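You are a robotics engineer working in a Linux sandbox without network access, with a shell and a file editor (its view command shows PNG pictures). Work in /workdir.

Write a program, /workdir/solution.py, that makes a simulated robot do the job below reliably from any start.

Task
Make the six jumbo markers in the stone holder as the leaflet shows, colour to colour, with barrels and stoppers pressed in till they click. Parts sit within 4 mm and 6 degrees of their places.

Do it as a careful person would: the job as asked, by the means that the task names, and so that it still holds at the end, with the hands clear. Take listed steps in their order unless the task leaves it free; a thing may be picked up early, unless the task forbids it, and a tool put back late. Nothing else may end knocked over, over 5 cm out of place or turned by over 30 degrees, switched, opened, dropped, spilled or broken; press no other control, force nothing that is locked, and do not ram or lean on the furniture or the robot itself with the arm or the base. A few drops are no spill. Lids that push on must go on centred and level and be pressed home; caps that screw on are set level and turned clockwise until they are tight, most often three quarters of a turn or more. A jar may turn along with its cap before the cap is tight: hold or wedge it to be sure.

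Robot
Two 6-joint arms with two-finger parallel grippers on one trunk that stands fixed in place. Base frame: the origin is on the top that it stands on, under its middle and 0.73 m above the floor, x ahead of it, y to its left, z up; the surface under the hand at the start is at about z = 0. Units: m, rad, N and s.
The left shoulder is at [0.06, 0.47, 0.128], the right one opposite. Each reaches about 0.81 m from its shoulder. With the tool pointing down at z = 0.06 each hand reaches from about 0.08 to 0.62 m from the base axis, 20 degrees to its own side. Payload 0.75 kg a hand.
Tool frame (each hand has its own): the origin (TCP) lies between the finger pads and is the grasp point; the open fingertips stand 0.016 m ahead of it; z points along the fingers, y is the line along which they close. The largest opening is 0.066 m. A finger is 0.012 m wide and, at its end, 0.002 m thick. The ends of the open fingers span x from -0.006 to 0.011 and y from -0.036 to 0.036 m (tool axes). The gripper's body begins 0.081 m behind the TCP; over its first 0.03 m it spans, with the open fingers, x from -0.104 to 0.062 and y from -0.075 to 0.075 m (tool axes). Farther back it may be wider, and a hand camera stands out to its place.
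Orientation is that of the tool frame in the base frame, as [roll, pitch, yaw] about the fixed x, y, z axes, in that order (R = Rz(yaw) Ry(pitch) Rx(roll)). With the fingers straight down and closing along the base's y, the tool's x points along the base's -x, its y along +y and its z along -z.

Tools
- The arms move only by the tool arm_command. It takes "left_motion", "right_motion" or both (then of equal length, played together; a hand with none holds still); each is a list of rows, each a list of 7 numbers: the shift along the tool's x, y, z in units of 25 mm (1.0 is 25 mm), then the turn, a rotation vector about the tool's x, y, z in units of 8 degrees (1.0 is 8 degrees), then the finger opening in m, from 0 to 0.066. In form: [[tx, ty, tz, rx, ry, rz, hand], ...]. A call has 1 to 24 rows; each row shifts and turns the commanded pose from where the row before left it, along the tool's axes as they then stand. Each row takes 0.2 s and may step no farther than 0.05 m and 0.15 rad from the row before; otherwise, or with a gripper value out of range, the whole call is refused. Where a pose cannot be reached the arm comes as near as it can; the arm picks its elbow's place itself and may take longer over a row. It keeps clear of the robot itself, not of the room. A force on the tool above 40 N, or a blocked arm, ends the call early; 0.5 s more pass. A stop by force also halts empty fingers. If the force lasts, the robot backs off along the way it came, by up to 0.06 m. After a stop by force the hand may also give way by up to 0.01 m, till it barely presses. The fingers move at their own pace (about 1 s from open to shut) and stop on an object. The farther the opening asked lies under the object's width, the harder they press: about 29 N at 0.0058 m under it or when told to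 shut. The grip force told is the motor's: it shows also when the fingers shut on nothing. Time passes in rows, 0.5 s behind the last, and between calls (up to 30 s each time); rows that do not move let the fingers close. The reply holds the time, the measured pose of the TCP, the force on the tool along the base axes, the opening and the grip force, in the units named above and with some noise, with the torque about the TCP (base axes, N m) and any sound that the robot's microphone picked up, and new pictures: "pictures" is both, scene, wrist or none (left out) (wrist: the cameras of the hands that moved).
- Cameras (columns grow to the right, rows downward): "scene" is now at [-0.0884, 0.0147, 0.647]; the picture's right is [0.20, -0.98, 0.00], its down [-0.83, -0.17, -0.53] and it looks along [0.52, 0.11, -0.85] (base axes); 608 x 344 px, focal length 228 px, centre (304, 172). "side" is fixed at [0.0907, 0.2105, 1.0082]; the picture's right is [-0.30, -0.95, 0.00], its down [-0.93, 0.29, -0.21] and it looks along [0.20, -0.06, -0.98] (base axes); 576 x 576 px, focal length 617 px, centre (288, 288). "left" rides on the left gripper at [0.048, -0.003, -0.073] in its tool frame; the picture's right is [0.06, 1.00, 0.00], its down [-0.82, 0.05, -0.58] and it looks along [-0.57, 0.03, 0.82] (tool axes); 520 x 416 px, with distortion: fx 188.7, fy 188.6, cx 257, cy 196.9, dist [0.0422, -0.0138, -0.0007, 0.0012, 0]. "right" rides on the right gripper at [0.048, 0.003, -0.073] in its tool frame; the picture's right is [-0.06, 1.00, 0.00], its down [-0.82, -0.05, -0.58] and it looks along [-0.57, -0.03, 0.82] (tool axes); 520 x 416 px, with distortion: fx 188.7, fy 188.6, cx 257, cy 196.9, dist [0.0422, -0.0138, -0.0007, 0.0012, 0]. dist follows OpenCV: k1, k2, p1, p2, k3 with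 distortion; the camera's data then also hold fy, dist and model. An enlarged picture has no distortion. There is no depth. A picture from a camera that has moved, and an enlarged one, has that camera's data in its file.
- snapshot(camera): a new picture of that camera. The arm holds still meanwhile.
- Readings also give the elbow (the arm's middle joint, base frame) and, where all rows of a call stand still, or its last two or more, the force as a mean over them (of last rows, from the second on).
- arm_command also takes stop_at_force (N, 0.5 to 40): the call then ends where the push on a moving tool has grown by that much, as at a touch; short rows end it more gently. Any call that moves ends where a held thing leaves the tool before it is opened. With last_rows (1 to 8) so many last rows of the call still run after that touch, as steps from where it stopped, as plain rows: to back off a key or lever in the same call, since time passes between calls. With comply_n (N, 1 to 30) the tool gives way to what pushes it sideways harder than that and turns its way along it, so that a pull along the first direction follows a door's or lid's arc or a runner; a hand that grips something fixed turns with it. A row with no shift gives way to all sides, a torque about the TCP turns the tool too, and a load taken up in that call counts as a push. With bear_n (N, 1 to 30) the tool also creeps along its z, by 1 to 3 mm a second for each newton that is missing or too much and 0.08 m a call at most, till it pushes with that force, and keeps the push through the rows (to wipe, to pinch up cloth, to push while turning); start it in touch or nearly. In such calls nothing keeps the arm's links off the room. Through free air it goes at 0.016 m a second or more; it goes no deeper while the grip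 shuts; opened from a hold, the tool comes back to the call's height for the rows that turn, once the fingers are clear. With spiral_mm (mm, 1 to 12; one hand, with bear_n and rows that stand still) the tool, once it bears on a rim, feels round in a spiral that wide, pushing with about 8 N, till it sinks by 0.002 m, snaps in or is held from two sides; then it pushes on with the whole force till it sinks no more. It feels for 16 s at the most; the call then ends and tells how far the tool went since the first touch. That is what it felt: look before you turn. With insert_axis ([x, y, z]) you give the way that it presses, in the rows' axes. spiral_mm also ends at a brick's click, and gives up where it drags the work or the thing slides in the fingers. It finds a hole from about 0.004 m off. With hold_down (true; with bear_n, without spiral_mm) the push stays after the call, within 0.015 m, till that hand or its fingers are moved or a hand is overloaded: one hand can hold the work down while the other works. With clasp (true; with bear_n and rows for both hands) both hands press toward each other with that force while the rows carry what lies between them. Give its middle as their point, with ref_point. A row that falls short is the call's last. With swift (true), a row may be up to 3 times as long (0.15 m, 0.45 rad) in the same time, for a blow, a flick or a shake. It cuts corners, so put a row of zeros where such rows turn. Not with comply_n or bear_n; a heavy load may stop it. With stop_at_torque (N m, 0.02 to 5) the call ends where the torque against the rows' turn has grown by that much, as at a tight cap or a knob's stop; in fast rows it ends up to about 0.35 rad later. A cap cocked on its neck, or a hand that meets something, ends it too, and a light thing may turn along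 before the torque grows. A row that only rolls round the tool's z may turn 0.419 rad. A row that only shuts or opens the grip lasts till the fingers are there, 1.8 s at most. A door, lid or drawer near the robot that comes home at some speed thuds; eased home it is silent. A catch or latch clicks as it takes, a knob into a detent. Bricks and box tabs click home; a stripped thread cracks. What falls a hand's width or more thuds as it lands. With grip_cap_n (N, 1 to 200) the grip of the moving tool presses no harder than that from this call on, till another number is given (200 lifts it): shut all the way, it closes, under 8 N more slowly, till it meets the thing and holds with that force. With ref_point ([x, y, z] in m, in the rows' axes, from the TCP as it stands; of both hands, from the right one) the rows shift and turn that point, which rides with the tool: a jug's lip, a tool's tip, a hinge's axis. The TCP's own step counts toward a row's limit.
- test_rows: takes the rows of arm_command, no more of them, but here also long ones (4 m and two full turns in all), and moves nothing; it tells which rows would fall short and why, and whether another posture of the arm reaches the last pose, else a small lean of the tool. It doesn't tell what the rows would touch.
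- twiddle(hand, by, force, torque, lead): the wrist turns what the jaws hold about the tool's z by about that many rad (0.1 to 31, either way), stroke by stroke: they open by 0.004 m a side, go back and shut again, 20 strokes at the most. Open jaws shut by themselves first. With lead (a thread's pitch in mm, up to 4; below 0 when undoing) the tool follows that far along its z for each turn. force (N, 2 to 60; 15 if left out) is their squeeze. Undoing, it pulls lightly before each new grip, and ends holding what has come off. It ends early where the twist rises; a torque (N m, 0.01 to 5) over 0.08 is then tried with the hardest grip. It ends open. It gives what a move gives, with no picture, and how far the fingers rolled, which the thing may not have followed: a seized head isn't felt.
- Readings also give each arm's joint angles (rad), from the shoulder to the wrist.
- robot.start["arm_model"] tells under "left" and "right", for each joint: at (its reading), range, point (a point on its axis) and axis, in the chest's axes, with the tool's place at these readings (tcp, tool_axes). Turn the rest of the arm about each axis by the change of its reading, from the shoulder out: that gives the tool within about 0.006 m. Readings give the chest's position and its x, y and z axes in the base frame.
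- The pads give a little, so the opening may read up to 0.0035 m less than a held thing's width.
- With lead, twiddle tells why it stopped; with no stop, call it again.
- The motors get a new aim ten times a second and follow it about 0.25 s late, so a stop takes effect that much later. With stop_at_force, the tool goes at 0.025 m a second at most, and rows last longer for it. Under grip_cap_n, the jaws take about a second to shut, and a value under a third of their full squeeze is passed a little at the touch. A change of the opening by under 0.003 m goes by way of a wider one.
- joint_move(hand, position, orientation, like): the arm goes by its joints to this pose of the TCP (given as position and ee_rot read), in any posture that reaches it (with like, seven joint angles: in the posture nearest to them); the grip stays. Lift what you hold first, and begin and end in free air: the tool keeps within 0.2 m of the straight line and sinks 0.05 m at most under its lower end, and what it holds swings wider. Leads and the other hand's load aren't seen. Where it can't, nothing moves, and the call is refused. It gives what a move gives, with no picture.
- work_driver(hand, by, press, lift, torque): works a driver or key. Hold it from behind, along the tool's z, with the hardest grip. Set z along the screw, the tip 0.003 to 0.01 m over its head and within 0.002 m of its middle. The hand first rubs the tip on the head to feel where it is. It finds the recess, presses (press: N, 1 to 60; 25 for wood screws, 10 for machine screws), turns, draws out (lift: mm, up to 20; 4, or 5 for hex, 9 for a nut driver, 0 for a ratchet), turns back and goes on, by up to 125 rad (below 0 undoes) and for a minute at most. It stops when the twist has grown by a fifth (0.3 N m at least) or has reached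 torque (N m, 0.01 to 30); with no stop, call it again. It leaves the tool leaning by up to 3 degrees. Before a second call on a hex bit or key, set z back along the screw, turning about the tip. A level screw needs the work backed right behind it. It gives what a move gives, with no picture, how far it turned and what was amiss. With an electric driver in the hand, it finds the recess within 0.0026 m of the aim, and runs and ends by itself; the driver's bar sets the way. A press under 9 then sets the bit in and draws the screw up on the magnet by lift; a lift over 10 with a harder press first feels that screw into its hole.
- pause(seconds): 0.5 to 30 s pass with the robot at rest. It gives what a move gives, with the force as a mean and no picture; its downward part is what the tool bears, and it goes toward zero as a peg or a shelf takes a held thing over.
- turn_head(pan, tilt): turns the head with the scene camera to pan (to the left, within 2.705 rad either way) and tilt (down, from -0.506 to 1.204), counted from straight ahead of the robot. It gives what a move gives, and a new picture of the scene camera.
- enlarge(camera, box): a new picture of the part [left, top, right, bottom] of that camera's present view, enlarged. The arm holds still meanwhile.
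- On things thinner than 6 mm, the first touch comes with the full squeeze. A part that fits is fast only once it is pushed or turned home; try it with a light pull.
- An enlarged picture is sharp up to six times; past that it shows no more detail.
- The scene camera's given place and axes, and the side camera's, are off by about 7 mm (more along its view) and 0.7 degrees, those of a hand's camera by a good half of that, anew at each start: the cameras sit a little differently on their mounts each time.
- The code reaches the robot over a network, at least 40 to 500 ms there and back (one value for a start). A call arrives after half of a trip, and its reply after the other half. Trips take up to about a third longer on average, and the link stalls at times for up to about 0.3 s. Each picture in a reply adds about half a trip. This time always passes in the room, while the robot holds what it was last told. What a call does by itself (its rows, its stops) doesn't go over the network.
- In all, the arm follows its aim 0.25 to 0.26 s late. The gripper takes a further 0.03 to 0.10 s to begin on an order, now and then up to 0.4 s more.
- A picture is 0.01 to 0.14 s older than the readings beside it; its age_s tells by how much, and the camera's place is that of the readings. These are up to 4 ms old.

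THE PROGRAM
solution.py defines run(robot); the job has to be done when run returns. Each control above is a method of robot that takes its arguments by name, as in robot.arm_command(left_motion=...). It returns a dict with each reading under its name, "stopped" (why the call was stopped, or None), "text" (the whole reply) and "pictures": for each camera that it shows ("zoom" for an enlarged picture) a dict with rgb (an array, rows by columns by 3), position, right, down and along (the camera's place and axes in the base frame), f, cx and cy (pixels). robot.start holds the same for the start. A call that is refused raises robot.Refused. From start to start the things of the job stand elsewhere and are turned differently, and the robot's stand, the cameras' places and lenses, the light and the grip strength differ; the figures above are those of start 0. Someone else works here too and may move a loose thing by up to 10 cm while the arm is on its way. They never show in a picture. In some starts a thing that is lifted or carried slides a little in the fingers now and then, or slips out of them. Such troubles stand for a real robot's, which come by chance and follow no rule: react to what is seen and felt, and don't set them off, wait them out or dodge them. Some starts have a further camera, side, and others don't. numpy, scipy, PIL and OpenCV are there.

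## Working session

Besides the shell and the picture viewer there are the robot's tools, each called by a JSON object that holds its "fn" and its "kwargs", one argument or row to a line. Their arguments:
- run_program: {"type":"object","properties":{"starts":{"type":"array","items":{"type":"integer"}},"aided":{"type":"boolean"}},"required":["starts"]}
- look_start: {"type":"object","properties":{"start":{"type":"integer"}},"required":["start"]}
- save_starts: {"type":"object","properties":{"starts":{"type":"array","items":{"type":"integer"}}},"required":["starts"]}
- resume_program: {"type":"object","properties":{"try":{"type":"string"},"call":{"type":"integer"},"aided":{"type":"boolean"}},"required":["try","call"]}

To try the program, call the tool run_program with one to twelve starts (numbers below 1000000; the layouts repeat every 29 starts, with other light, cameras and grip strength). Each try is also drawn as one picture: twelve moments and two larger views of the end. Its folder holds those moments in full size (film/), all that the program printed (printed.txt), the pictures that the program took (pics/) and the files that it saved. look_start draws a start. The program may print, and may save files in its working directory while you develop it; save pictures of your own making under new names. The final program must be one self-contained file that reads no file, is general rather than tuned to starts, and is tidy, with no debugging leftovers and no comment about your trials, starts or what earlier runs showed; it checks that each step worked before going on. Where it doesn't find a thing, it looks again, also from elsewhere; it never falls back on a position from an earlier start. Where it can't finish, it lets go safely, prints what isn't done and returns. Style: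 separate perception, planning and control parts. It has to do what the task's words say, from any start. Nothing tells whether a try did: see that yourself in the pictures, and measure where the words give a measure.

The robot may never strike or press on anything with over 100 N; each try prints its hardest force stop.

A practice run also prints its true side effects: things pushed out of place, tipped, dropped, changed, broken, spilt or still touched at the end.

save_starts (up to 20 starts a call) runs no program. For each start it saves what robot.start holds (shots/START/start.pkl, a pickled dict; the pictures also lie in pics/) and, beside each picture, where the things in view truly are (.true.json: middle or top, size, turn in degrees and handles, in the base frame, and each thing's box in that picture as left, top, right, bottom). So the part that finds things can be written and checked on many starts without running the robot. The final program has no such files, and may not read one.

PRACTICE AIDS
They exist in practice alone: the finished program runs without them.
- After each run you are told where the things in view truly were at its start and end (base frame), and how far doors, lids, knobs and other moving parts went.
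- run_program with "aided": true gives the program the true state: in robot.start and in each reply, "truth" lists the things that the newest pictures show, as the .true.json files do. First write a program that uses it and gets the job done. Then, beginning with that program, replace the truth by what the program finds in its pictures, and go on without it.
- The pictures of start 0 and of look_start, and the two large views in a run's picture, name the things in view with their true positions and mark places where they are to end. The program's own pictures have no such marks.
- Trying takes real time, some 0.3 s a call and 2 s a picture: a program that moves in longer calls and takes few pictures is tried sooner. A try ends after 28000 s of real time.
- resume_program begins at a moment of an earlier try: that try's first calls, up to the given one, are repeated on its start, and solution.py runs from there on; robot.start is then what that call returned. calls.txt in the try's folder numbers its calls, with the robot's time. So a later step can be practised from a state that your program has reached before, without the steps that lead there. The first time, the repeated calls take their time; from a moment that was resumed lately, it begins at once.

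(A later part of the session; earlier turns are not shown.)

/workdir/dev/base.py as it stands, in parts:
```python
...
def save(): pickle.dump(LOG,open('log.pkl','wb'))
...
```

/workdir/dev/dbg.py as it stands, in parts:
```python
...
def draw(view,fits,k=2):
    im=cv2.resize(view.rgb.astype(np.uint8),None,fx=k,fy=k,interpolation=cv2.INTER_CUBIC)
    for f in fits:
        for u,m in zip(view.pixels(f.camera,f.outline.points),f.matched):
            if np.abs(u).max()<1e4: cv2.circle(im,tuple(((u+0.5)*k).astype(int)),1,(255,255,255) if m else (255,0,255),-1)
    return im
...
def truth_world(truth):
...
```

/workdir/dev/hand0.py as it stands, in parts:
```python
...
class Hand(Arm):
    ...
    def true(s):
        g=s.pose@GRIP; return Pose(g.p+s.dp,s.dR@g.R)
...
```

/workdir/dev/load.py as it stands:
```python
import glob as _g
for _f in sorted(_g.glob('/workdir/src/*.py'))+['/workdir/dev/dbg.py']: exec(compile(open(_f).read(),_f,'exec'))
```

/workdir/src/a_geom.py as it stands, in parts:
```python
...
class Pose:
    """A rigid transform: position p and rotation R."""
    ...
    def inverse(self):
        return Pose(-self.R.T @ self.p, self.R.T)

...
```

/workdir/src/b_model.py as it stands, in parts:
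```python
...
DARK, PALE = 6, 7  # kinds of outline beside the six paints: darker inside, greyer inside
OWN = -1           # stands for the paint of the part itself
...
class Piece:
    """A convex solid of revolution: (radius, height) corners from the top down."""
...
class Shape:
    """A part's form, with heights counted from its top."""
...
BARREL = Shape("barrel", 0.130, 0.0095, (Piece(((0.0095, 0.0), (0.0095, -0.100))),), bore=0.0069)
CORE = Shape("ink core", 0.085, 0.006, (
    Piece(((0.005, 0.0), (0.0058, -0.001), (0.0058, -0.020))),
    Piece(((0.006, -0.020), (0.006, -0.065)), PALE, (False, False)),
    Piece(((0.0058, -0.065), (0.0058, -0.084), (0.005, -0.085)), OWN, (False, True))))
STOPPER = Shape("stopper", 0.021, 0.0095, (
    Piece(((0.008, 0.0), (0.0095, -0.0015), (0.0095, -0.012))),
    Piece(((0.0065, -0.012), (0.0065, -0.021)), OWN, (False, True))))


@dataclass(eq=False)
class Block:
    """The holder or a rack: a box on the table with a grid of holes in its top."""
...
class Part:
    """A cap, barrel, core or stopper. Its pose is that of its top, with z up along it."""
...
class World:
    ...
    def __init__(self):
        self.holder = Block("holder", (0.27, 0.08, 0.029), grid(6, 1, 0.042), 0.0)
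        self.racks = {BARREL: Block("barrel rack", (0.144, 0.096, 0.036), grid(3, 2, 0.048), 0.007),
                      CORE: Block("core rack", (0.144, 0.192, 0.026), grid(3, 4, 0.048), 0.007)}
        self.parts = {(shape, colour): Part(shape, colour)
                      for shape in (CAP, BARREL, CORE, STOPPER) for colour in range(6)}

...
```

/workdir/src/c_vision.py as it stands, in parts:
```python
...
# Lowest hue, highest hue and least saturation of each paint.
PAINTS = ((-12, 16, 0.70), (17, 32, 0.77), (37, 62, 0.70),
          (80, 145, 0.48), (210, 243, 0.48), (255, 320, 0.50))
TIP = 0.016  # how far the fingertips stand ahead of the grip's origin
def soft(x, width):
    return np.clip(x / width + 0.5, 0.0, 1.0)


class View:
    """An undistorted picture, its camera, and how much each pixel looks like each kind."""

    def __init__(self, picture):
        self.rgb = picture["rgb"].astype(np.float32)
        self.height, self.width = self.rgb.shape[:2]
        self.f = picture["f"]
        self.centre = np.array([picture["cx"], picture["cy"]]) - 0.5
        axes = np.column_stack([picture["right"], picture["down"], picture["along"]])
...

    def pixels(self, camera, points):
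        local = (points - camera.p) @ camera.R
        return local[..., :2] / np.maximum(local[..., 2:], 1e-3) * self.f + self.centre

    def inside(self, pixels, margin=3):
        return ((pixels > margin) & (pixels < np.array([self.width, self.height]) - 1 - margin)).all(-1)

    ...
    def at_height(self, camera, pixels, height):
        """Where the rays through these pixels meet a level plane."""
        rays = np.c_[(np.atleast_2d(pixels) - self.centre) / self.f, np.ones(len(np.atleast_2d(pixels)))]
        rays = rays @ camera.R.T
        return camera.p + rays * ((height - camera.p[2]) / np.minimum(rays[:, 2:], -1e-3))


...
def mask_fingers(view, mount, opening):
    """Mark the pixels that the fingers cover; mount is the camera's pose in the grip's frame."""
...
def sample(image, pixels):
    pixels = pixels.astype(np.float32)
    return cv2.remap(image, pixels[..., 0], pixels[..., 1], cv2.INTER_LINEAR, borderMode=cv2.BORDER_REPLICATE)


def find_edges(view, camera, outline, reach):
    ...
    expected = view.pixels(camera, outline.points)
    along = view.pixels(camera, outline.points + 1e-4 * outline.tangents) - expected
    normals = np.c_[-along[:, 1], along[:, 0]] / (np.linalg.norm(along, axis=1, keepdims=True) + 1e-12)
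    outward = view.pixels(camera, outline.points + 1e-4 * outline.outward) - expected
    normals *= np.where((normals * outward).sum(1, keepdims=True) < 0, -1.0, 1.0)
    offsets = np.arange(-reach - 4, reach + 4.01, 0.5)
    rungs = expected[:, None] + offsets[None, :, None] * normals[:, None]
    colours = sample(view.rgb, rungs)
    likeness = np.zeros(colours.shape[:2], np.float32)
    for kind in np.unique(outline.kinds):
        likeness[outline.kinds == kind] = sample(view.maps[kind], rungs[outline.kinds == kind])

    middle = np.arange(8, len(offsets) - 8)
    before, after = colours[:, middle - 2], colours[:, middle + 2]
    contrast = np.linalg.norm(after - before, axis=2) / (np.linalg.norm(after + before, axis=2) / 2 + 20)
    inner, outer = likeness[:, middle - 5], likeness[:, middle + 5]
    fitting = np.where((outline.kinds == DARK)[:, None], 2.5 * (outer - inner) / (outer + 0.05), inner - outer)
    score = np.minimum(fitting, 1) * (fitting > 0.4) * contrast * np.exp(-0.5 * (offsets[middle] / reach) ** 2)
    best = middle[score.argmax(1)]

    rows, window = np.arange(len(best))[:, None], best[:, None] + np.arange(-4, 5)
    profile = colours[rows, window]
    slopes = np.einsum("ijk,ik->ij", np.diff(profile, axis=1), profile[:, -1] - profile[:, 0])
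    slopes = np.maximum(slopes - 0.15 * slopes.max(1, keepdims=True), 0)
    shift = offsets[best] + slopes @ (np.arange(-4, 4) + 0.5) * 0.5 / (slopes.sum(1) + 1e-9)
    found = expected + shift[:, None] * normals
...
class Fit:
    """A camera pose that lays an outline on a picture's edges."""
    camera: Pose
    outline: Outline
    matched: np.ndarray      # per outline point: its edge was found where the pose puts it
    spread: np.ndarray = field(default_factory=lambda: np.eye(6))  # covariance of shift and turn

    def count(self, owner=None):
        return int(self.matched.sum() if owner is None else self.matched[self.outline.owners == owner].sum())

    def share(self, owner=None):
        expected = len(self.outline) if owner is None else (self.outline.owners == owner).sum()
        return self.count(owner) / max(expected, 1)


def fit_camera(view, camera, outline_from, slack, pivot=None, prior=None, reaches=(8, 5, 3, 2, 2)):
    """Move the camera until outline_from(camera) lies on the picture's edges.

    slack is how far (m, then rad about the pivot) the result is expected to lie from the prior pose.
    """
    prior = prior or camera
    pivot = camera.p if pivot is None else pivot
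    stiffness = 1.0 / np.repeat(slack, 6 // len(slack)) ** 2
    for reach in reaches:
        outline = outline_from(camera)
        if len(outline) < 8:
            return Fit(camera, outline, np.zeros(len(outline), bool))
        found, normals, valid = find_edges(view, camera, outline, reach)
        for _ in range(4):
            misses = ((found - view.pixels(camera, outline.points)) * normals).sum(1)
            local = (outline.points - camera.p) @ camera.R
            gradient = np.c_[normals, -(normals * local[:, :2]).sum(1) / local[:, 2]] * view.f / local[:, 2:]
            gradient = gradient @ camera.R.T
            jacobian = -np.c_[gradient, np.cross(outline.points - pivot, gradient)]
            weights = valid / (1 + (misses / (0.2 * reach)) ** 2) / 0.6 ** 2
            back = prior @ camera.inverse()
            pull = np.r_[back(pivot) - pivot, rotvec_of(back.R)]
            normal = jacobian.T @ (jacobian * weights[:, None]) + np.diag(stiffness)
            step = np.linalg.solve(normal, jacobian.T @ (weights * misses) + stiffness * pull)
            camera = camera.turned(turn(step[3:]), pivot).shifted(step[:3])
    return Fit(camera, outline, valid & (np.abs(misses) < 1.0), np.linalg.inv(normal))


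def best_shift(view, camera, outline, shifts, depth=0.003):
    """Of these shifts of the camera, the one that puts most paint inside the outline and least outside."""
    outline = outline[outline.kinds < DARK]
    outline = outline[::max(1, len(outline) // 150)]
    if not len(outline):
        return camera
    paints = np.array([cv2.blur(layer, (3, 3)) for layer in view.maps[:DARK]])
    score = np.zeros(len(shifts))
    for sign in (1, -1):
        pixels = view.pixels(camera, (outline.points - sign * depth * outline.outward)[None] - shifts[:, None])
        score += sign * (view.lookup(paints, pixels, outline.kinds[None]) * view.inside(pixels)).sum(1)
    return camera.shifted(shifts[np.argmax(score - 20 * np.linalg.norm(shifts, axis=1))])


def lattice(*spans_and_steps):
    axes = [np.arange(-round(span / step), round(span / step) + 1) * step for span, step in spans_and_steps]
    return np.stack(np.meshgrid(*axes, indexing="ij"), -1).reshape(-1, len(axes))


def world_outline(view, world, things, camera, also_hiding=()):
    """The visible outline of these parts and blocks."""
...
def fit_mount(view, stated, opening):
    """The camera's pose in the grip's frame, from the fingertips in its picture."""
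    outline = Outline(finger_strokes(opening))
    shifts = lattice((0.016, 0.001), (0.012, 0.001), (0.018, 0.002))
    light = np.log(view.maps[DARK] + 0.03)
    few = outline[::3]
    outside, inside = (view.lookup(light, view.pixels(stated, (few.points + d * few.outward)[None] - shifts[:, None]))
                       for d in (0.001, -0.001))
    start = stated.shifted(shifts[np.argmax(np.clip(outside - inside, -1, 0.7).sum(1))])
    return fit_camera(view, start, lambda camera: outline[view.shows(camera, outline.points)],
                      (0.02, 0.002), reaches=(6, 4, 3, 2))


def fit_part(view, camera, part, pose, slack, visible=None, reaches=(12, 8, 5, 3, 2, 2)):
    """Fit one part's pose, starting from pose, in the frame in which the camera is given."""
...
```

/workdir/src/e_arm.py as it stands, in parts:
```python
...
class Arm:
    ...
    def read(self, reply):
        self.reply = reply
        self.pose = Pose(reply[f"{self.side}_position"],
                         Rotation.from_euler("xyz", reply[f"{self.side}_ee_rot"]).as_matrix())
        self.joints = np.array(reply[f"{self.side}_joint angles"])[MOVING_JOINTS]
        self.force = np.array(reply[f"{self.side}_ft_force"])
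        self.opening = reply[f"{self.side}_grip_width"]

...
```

View /workdir/dev/m1.png

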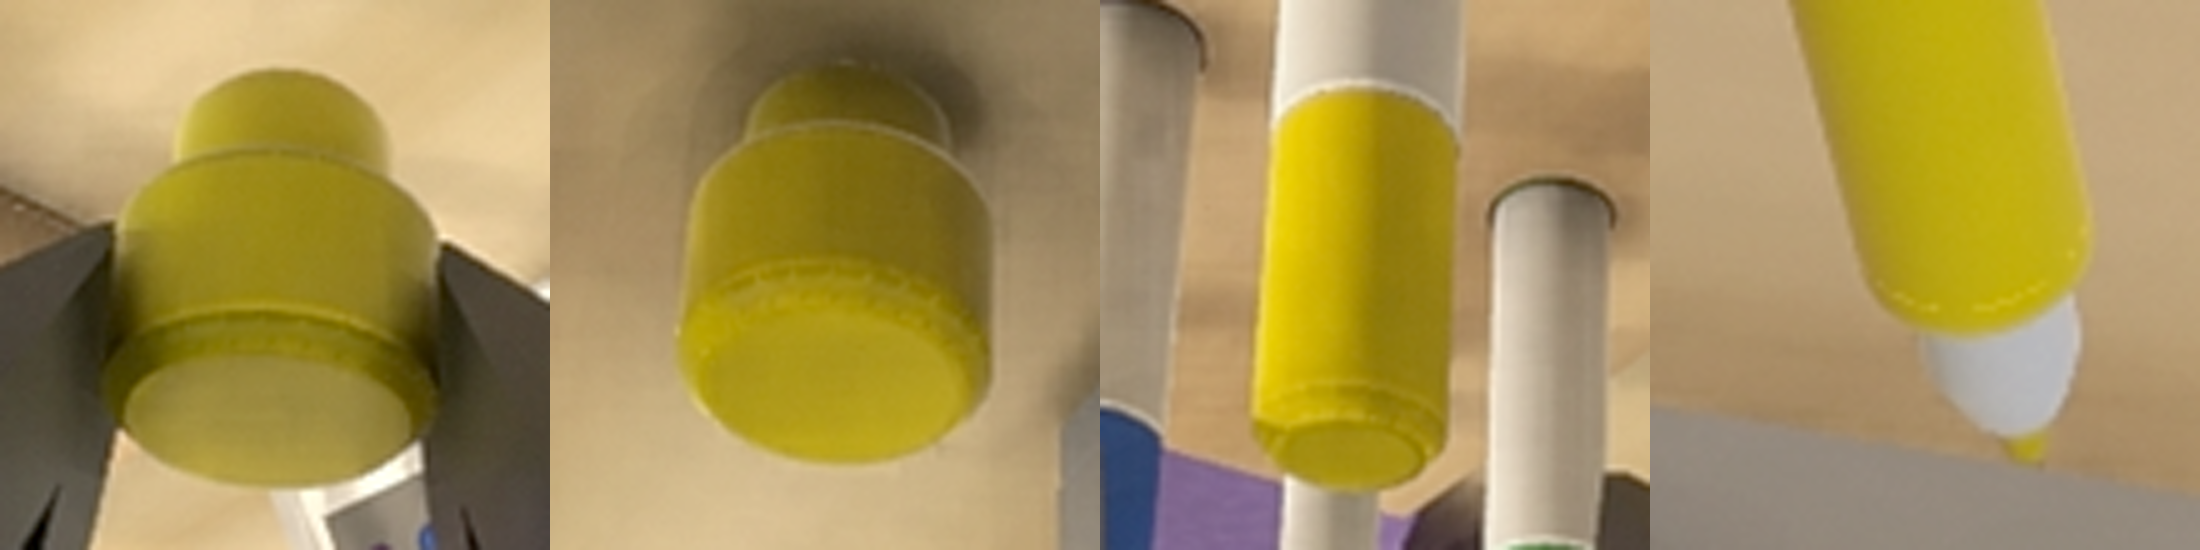

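```bash
cd /workdir; python3 - <<'EOF'
s=open('src/c_vision.py').read()
a=s.index('class View:'); b=s.index('    def pixels(self, camera, points):')
s=s[:a]+'''def hue_match(hue, kinds):
    low, high = PAINTS[kinds, 0], PAINTS[kinds, 1]
    return soft((high - low) / 2 - np.abs((hue - (low + high) / 2 + 180) % 360 - 180), 3)


class View:
    """An undistorted picture, its camera as stated, and where it shows each paint."""

    def __init__(self, picture):
        self.rgb = picture["rgb"].astype(np.float32)
        self.height, self.width = self.rgb.shape[:2]
        self.f = picture["f"]
        self.centre = np.array([picture["cx"], picture["cy"]]) - 0.5
        axes = np.column_stack([picture["right"], picture["down"], picture["along"]])
        self.stated = Pose(picture["position"], Rotation.from_matrix(axes).as_matrix())
        self.smooth = cv2.GaussianBlur(self.rgb, (0, 0), 0.7) / 255
        hue, self.saturation, self.value = cv2.split(cv2.cvtColor(self.smooth, cv2.COLOR_RGB2HSV))
        self.paints = np.array([hue_match(hue, colour) * soft(self.saturation - PAINTS[colour, 2], 0.08)
                                * soft(self.value - 0.055, 0.03) for colour in range(6)], np.float32)
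        self.masked = np.zeros(self.rgb.shape[:2], np.uint8)  # pixels that the fingers cover

'''+s[b:]
s=s.replace('''PAINTS = ((-12, 16, 0.70), (17, 32, 0.77), (37, 62, 0.70),
          (80, 145, 0.48), (210, 243, 0.48), (255, 320, 0.50))''','''PAINTS = np.array([(-12, 16, 0.70), (17, 32, 0.77), (37, 62, 0.70),
                   (80, 145, 0.48), (210, 243, 0.48), (255, 320, 0.50)], np.float32)''')
a=s.index('    likeness = np.zeros(colours.shape[:2]'); b=s.index('    middle = np.arange(8')
s=s[:a]+'''    hue, saturation, value = cv2.split(cv2.cvtColor(sample(view.smooth, rungs), cv2.COLOR_RGB2HSV))
    kinds = outline.kinds[:, None]
    tint = hue_match(hue, np.minimum(kinds, 5)) * saturation * soft(value - 0.045, 0.03)
    likeness = np.select([kinds == DARK, kinds == PALE], [-np.log(value + 0.05), -saturation], tint)

'''+s[b:]
a=s.index('    inner, outer = likeness'); b=s.index('    score = np.minimum(fitting')
s=s[:a]+"    fitting = (likeness[:, middle - 5] - likeness[:, middle + 5]) / 0.35\n"+s[b:]
s=s.replace("for layer in view.maps[:DARK]","for layer in view.paints").replace("view.maps[DARK]","view.value")
s=s.replace("    spread: np.ndarray = field(default_factory=lambda: np.eye(6))  # covariance of shift and turn\n","    misses: np.ndarray = None\n").replace("np.linalg.inv(normal))","np.where(valid, misses, np.nan))")
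open('src/c_vision.py','w').write(s)
EOF
cat > dev/an2.py <<'EOF'
exec(open('dev/load.py').read())
import sys
from scipy.optimize import minimize
P=pickle.load(open('runs/010_start0/pics.pkl','rb')); L=pickle.load(open('runs/010_start0/log.pkl','rb'))
st=pickle.load(open('shots/0/start.pkl','rb'))
import json
truth={}
for c in ('scene','side'):
    j=json.load(open(f'shots/0/pics/000_{c}.true.json')); j=j['things'] if isinstance(j,dict) and 'things' in j else j
    for t in j: truth[t['name']]=t
V={n:View(p) for n,p in P.items() if n[0]=='l'}
def cost(f): m=np.nan_to_num(f.misses,nan=3); return np.mean(m**2/(m**2+0.4**2))
def core(d): r,b,cr,ch,rb=d[:5]; return Shape('c',.085,.006,(Piece(((cr,0),(rb,-ch),(rb,-b))),Piece(((r,-b),(r,-.085+b)),PALE,(False,False)),Piece(((rb,-.085+b),(rb,-.085+ch),(cr,-.085)),OWN,(False,True))))
def stop(d): R,hh,cr,ch,pr,pc,ph=d; return Shape('s',.021,.0095,(Piece(((cr,0),(R,-ch),(R,-hh))),Piece(((pr,-hh),(pr,-.021+ph),(pc,-.021)),OWN,(False,True))))
def ccost(d,show=False):
    sh=core(d); w=truth_world(list(truth.values())); rack=w.racks[CORE]; rack.size=(*rack.size[:2],d[5]); rack.hole_radius=d[6]; cs=[]; ims=[]
    for c in range(6): w.parts[CORE,c].shape=sh
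    for n in ('l08_pick','l09_pick'):
        v=V[n]; mask_fingers(v,Pose(*P[n]['mount']),P[n]['w']); things=[rack]+[w.parts[CORE,c] for c in range(6)]
        f=fit_camera(v,Pose(*P[n]['cam']),lambda cam:world_outline(v,w,things,cam),(0.01,0.03),reaches=(4,3,2)); cs.append(cost(f)); ims.append((v,f))
    for n in ('l10_place',):
        v=V[n]; p,f=fit_part(v,Pose(*P[n]['mount']),Part(sh,2),Pose(*P[n]['inhand']),(0.002,0.05),reaches=(4,3,2)); cs.append(cost(f)); ims.append((v,f))
        if show: print(p.p*1000,p((0,0,-.085))*1000)
    return ims if show else np.mean(cs)
def scost(d,show=False):
    sh=stop(d); cs=[]; ims=[]
    w=truth_world(list(truth.values()))
    for n,cam,c,pose in (('l17_place',Pose(*P['l17_place']['mount']),2,Pose(*P['l17_place']['inhand'])),('l16_pick',Pose(*P['l16_pick']['cam']),2,w.parts[STOPPER,2].pose),('l15_pick',Pose(*P['l15_pick']['cam']),2,w.parts[STOPPER,2].pose),('l16_pick',Pose(*P['l16_pick']['cam']),1,w.parts[STOPPER,1].pose)):
        v=V[n]; p,f=fit_part(v,cam,Part(sh,c),pose,(0.002,0.05 if n=='l17_place' else 0.005),reaches=(5,3,2)); cs.append(cost(f)); ims.append((v,f))
        if show: print(p.p*1000,p.axis)
    return ims if show else np.mean(cs)
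def descend(fn,d,steps):
    d=np.array(d); best=fn(d)
    for sc in (1,1,0.5,0.5,0.25):
        for i,s in enumerate(steps):
            for sg in (1,-1):
                ok=False
                while True:
                    e=d.copy(); e[i]+=sg*s*sc; c=fn(e)
                    if c<best-1e-4: best,d,ok=c,e,True
                    else: break
                if ok: break
        print(round(best,3),d*1000,flush=True)
    return d
if sys.argv[1]=='c': d=descend(ccost,[.006,.022,.0043,.002,.006,.026,.007],[.0001,.0006,.0003,.0006,.0001,.001,.0002]); ims=ccost(d,True)
else: d=descend(scost,[.0095,.012,.008,.0015,.0065,.0055,.001],[.0000,.0004,.0003,.0004,.0002,.0004,.0005]); ims=scost(d,True)
print([round(f.share(),2) for v,f in ims])
Image.fromarray(np.hstack([draw(v,[f],2)[150:780,250:800] for v,f in ims])).save(f'dev/cal_{sys.argv[1]}.png')
EOF
export OMP_NUM_THREADS=1; (time python3 dev/an2.py c) > /tmp/c.txt 2>&1 & (time python3 dev/an2.py s) > /tmp/s.txt 2>&1; wait; cat /tmp/c.txt /tmp/s.txt
```

```text
0.344 [ 6.1 22.   4.3  2.   5.9 26.   7.4]
0.343 [ 6.1 22.   4.3  1.4  5.9 26.   7.4]
0.338 [ 6.1  22.    4.45  1.7   5.9  26.    7.4 ]
0.335 [ 6.15 22.    4.45  1.7   5.9  26.    7.4 ]
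0.334 [ 6.15 22.    4.53  1.55  5.9  26.    7.4 ]
[-10.45   0.14   0.34] [37.92  0.01 70.24]
[0.87, 0.85, 0.77]

real	0m34.527s
user	0m29.805s
sys	0m3.310s
0.387 [ 9.5 12.   8.   1.5  6.1  5.5  1. ]
0.387 [ 9.5 12.   8.   1.5  6.1  5.5  1. ]
0.381 [ 9.5  11.8   8.15  1.5   6.1   5.5   1.  ]
0.381 [ 9.5  11.8   8.15  1.5   6.1   5.5   1.  ]
0.374 [ 9.5  11.9   8.08  1.5   6.1   5.5   1.  ]
[-2.    0.04  5.67] [-0.47 -0.01 -0.88]
[217.77  39.47  21.3 ] [0. 0. 1.]
[217.97  39.11  21.1 ] [0. 0. 1.]
[176.81  13.12  20.64] [-0.  0.  1.]
[0.84, 0.83, 0.88, 0.72]

real	0m49.139s
user	0m37.783s
sys	0m7.836s
```

```bash
cd /workdir; python3 - <<'EOF'
s=open('src/b_model.py').read()
a=s.index('CORE = Shape'); b=s.index('@dataclass(eq=False)\nclass Block')
s=s[:a]+'''CORE = Shape("ink core", 0.085, 0.006, (
    Piece(((0.0045, 0.0), (0.0059, -0.0016), (0.0059, -0.022))),
    Piece(((0.0061, -0.022), (0.0061, -0.063)), PALE, (False, False)),
    Piece(((0.0059, -0.063), (0.0059, -0.0834), (0.0045, -0.085)), OWN, (True, True))))
STOPPER = Shape("stopper", 0.021, 0.0095, (
    Piece(((0.008, 0.0), (0.0095, -0.0015), (0.0095, -0.012))),
    Piece(((0.0061, -0.012), (0.0061, -0.020), (0.0055, -0.021)), OWN, (False, True))))


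'''+s[b:]
s=s.replace("0.048), 0.007)","0.048), 0.0074)")
open('src/b_model.py','w').write(s)
EOF
cat >> dev/dbg.py <<'EOF'
def saved_truth(s):
    import json,glob; T={}
    for f in glob.glob(f'/workdir/shots/{s}/pics/*.true.json'):
        j=json.load(open(f)); j=j['things'] if isinstance(j,dict) else j
        for t in j: T[t['name']]=t
    return list(T.values())
EOF
cat > dev/an1.py <<'EOF'
exec(open('dev/load.py').read())
P=pickle.load(open('runs/013_start2/pics.pkl','rb'))
for n in ('all','t00','t11'): print({k:v for k,v in P[n].items() if k!='rgb'})
ims=[]
for s in (2,18):
  P=pickle.load(open(f'runs/013_start{s}/pics.pkl','rb')); w=truth_world(saved_truth(s))
  for shape in (BARREL,CORE):
    rack=w.racks[shape]; best=None; parts=[w.parts[shape,c] for c in range(6)]
    X,Y=np.meshgrid(np.arange(-.12,.12,.0005),np.arange(.12,-.12,-.0005)); G=rack.pose(np.stack([X,Y,0*X+rack.size[2]],-1)); im=np.zeros((*X.shape,3),np.uint8)
    vs=[View(P[n]) for n in ('t00','t01','t10','t11')]; fits=[]
    for v in vs:
        of=lambda cam:world_outline(v,w,[rack]+parts,cam)
        cam=best_shift(v,v.stated,of(v.stated),lattice((.024,.002),(.024,.002),(0,1))); fits.append(fit_camera(v,cam,of,(0.02,0.02)))
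    f=max(fits,key=lambda f:f.count()); print(s,shape.name,f.count(),f.share())
    for v in vs:
        cam=f.camera@vs[fits.index(f)].stated.inverse()@v.stated if False else f.camera
        u=v.pixels(cam,G); m=v.inside(u,0); im[m]=(255*(sample(v.rgb,u)[m]/255)**0.7)
    for k in range(-12,13,2):
        for j in range(-12,13,2): cv2.circle(im,(240+k*20,240+j*20),1,(0,255,255) if k and j else (255,0,0),-1)
    ims.append(im)
Image.fromarray(np.hstack(ims)).save('dev/m1.png')
P=pickle.load(open('runs/013_start2/pics.pkl','rb')); v=View(P['all'])
foot=v.at_height(v.stated,np.array([[248,123],[389,120.]]),0); print(foot)
for h in (0.2,0.24,0.26,0.28,0.3): t=v.at_height(v.stated,np.array([[237,8],[404,2.]]),h); print(h,t.round(3).tolist(),np.linalg.norm(t[0]-t[1]),np.linalg.norm(foot[0]-foot[1]))
EOF
python3 dev/an1.py
```

```text
{'position': array([-0.09,  0.01,  0.65]), 'right': array([ 0.1 , -0.99,  0.  ]), 'down': array([-0.84, -0.08, -0.54]), 'along': array([ 0.54,  0.05, -0.84]), 'f': 283.3, 'cx': 304.0, 'cy': 172.0, 'age_s': 0.096}
{'position': array([-0.09,  0.01,  0.65]), 'right': array([ 0.1 , -0.99,  0.  ]), 'down': array([-0.84, -0.08, -0.54]), 'along': array([ 0.54,  0.05, -0.84]), 'f': 775.2, 'cx': 723.1, 'cy': 251.5, 'age_s': 0.085, 'box': (np.float64(39.846328087933585), np.float64(80.13499265752311), np.float64(261.8909753523561), np.float64(205.76551676765692))}
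{'position': array([-0.09,  0.01,  0.65]), 'right': array([ 0.1 , -0.99,  0.  ]), 'down': array([-0.84, -0.08, -0.54]), 'along': array([ 0.54,  0.05, -0.84]), 'f': 775.8, 'cx': 115.3, 'cy': -92.6, 'age_s': 0.094, 'box': (np.float64(261.8909753523561), np.float64(205.76551676765692), np.float64(483.9356226167787), np.float64(331.3960408777907))}
2 barrel 421 0.9767981438515081
2 ink core 310 0.9393939393939394
18 barrel 469 0.9832285115303984
18 ink core 334 0.8882978723404256
[[ 0.49  0.24  0.  ]
 [ 0.54 -0.19  0.  ]]
0.2 [[0.757, 0.292, 0.2], [0.842, -0.207, 0.2]] 0.5064088691544353 0.43276786084042657
0.24 [[0.682, 0.267, 0.24], [0.759, -0.188, 0.24]] 0.46118369664678327 0.43276786084042657
0.26 [[0.644, 0.254, 0.26], [0.718, -0.178, 0.26]] 0.4385711103929571 0.43276786084042657
0.28 [[0.606, 0.242, 0.28], [0.677, -0.168, 0.28]] 0.415958524139131 0.43276786084042657
0.3 [[0.569, 0.229, 0.3], [0.635, -0.159, 0.3]] 0.393345937885305 0.43276786084042657
```

View /workdir/dev/m1.png

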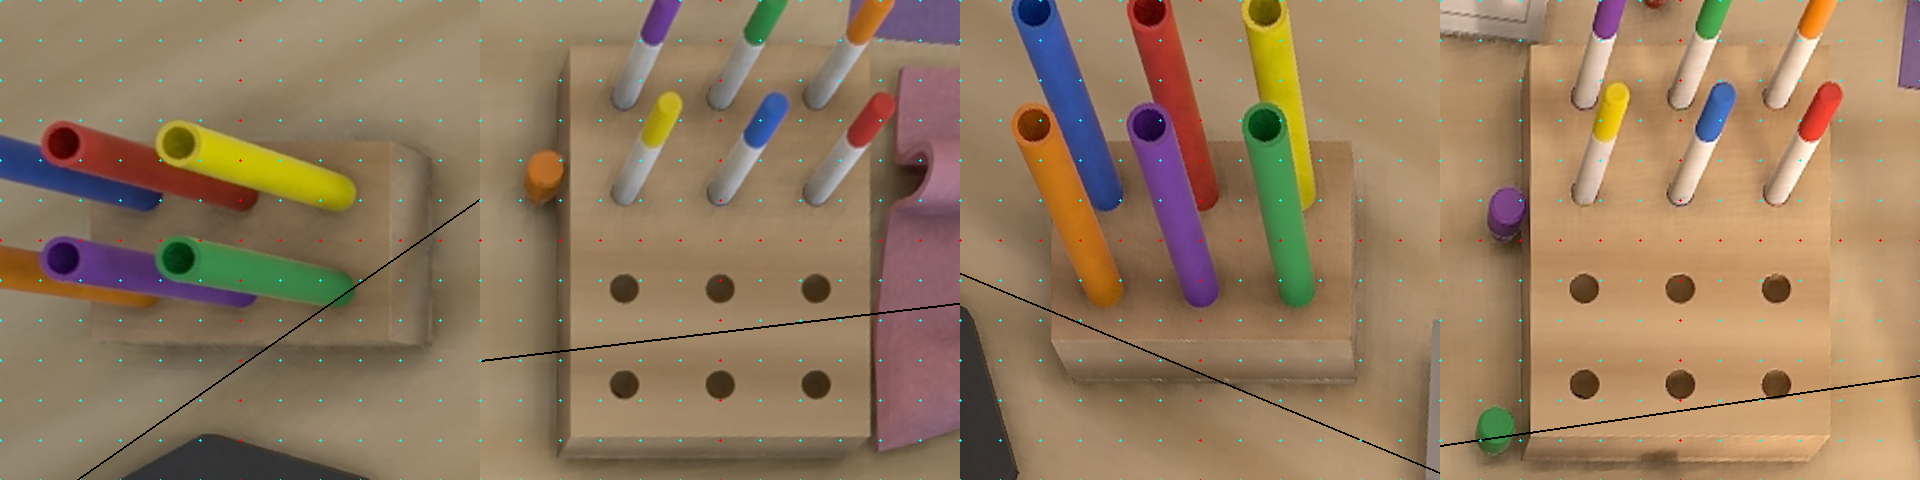

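```bash
cd /workdir; ls; wc -l src/*.py dev/*.py
```

```text
__pycache__
dev
pics
runs
shots
solution.py
src
start0
   78 src/a_geom.py
  103 src/b_model.py
  335 src/c_vision.py
  126 src/e_arm.py
   24 dev/an1.py
   48 dev/an2.py
   24 dev/an3.py
   41 dev/an4.py
   13 dev/an5.py
   26 dev/an6.py
   29 dev/an7.py
   16 dev/an8.py
   10 dev/an9.py
   48 dev/base.py
   40 dev/dbg.py
   50 dev/hand0.py
   32 dev/kin.py
    2 dev/load.py
   14 dev/mont.py
   83 dev/vis0.py
   32 dev/x1.py
   11 dev/x2.py
 1185 total
```

```bash
cd /workdir; cat src/a_geom.py src/b_model.py
```

```text
"""Assemble six jumbo markers in the stone holder: barrels, then ink cores, then stoppers."""
from dataclasses import dataclass, field, replace

import cv2
import numpy as np
from scipy.spatial.transform import Rotation

# ======================================================================================
# Geometry helpers
# ======================================================================================

UP = np.array([0.0, 0.0, 1.0])
LEVEL = np.array([1.0, 1.0, 0.0])


def unit(v):
    return v / max(np.linalg.norm(v), 1e-12)


def turn(rotvec):
    """Rotation matrix of a rotation vector."""
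    x, y, z = rotvec
    angle = np.sqrt(x * x + y * y + z * z)
    if angle < 1e-12:
        return np.eye(3)
    k = np.array([[0.0, -z, y], [z, 0.0, -x], [-y, x, 0.0]]) / angle
    return np.eye(3) + np.sin(angle) * k + (1.0 - np.cos(angle)) * k @ k


def rotvec_of(matrix):
    return Rotation.from_matrix(matrix).as_rotvec()


def turn_onto(a, b):
    """The smallest rotation that takes direction a to direction b."""
    axis = np.cross(a, b)
    return turn(unit(axis) * np.arctan2(np.linalg.norm(axis), a @ b))


def wrap(angle):
    return (angle + np.pi) % (2 * np.pi) - np.pi


class Pose:
    """A rigid transform: position p and rotation R."""

    def __init__(self, p=(0.0, 0.0, 0.0), R=None):
        self.p = np.array(p, float)
        self.R = np.eye(3) if R is None else np.array(R, float)

    def __matmul__(self, other):
        return Pose(self.p + self.R @ other.p, self.R @ other.R)

    def __call__(self, points):
        return np.asarray(points) @ self.R.T + self.p

    def inverse(self):
        return Pose(-self.R.T @ self.p, self.R.T)

    def shifted(self, shift):
        return Pose(self.p + shift, self.R)

    def turned(self, R, about):
        return Pose(about + R @ (self.p - about), R @ self.R)

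    @property
    def axis(self):
        return self.R[:, 2]

    @property
    def yaw(self):
        return np.arctan2(self.R[1, 0], self.R[0, 0])


def on_table(x, y, yaw=0.0):
    return Pose((x, y, 0.0), turn(UP * yaw))


# ======================================================================================
# The things of the job
# ======================================================================================

COLOURS = ("red", "orange", "yellow", "green", "blue", "purple")
DARK, PALE = 6, 7  # kinds of outline beside the six paints: darker inside, greyer inside
OWN = -1           # stands for the paint of the part itself


@dataclass(frozen=True)
class Piece:
    """A convex solid of revolution: (radius, height) corners from the top down."""
    corners: tuple
    look: int = OWN
    ends: tuple = (True, True)  # whether its top and bottom rims show as outlines


@dataclass(frozen=True)
class Shape:
    """A part's form, with heights counted from its top."""
    name: str
    length: float
    radius: float
    pieces: tuple
    bore: float = 0.0


CAP = Shape("cap", 0.012, 0.0119, (Piece(((0.0119, 0.0), (0.0119, -0.012))),), bore=0.0069)
BARREL = Shape("barrel", 0.130, 0.0095, (Piece(((0.0095, 0.0), (0.0095, -0.100))),), bore=0.0069)
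CORE = Shape("ink core", 0.085, 0.006, (
    Piece(((0.0045, 0.0), (0.0059, -0.0016), (0.0059, -0.022))),
    Piece(((0.0061, -0.022), (0.0061, -0.063)), PALE, (False, False)),
    Piece(((0.0059, -0.063), (0.0059, -0.0834), (0.0045, -0.085)), OWN, (True, True))))
STOPPER = Shape("stopper", 0.021, 0.0095, (
    Piece(((0.008, 0.0), (0.0095, -0.0015), (0.0095, -0.012))),
    Piece(((0.0061, -0.012), (0.0061, -0.020), (0.0055, -0.021)), OWN, (False, True))))


@dataclass(eq=False)
class Block:
    """The holder or a rack: a box on the table with a grid of holes in its top."""
    name: str
    size: tuple
    holes: np.ndarray
    hole_radius: float
    pose: Pose = None

    def hole(self, index, height=None):
        return self.pose(np.r_[self.holes[index], self.size[2] if height is None else height])


@dataclass(eq=False)
class Part:
    """A cap, barrel, core or stopper. Its pose is that of its top, with z up along it."""
    shape: Shape
    colour: int
    block: Block = None   # the block that it stands in; without one, local is in the base frame
    hole: int = None
    local: Pose = None    # None while it is held or has not been found

    @property
    def name(self):
        return f"{COLOURS[self.colour]} {self.shape.name}"

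    @property
    def pose(self):
        return self.block.pose @ self.local if self.block else self.local

    def stand_in(self, block, hole, top):
        self.block, self.hole, self.local = block, hole, Pose(np.r_[block.holes[hole], top])


def grid(columns, rows, pitch):
    return np.array([((i - (columns - 1) / 2) * pitch, (j - (rows - 1) / 2) * pitch)
                     for j in range(rows) for i in range(columns)])


CAP_TOP = 0.041
RACKED_TOP = {BARREL: 0.136, CORE: 0.089}


class World:
    """What is known of where everything is."""

    def __init__(self):
        self.holder = Block("holder", (0.27, 0.08, 0.029), grid(6, 1, 0.042), 0.0)
        self.racks = {BARREL: Block("barrel rack", (0.144, 0.096, 0.036), grid(3, 2, 0.048), 0.0074),
                      CORE: Block("core rack", (0.144, 0.192, 0.026), grid(3, 4, 0.048), 0.0074)}
        self.parts = {(shape, colour): Part(shape, colour)
                      for shape in (CAP, BARREL, CORE, STOPPER) for colour in range(6)}

    @property
    def blocks(self):
        return [self.holder, *self.racks.values()]

    def located(self):
        return [part for part in self.parts.values() if part.local is not None]

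    def free_holes(self, block):
        taken = {part.hole for part in self.located() if part.block is block}
        return [i for i in range(len(block.holes)) if i not in taken]
```

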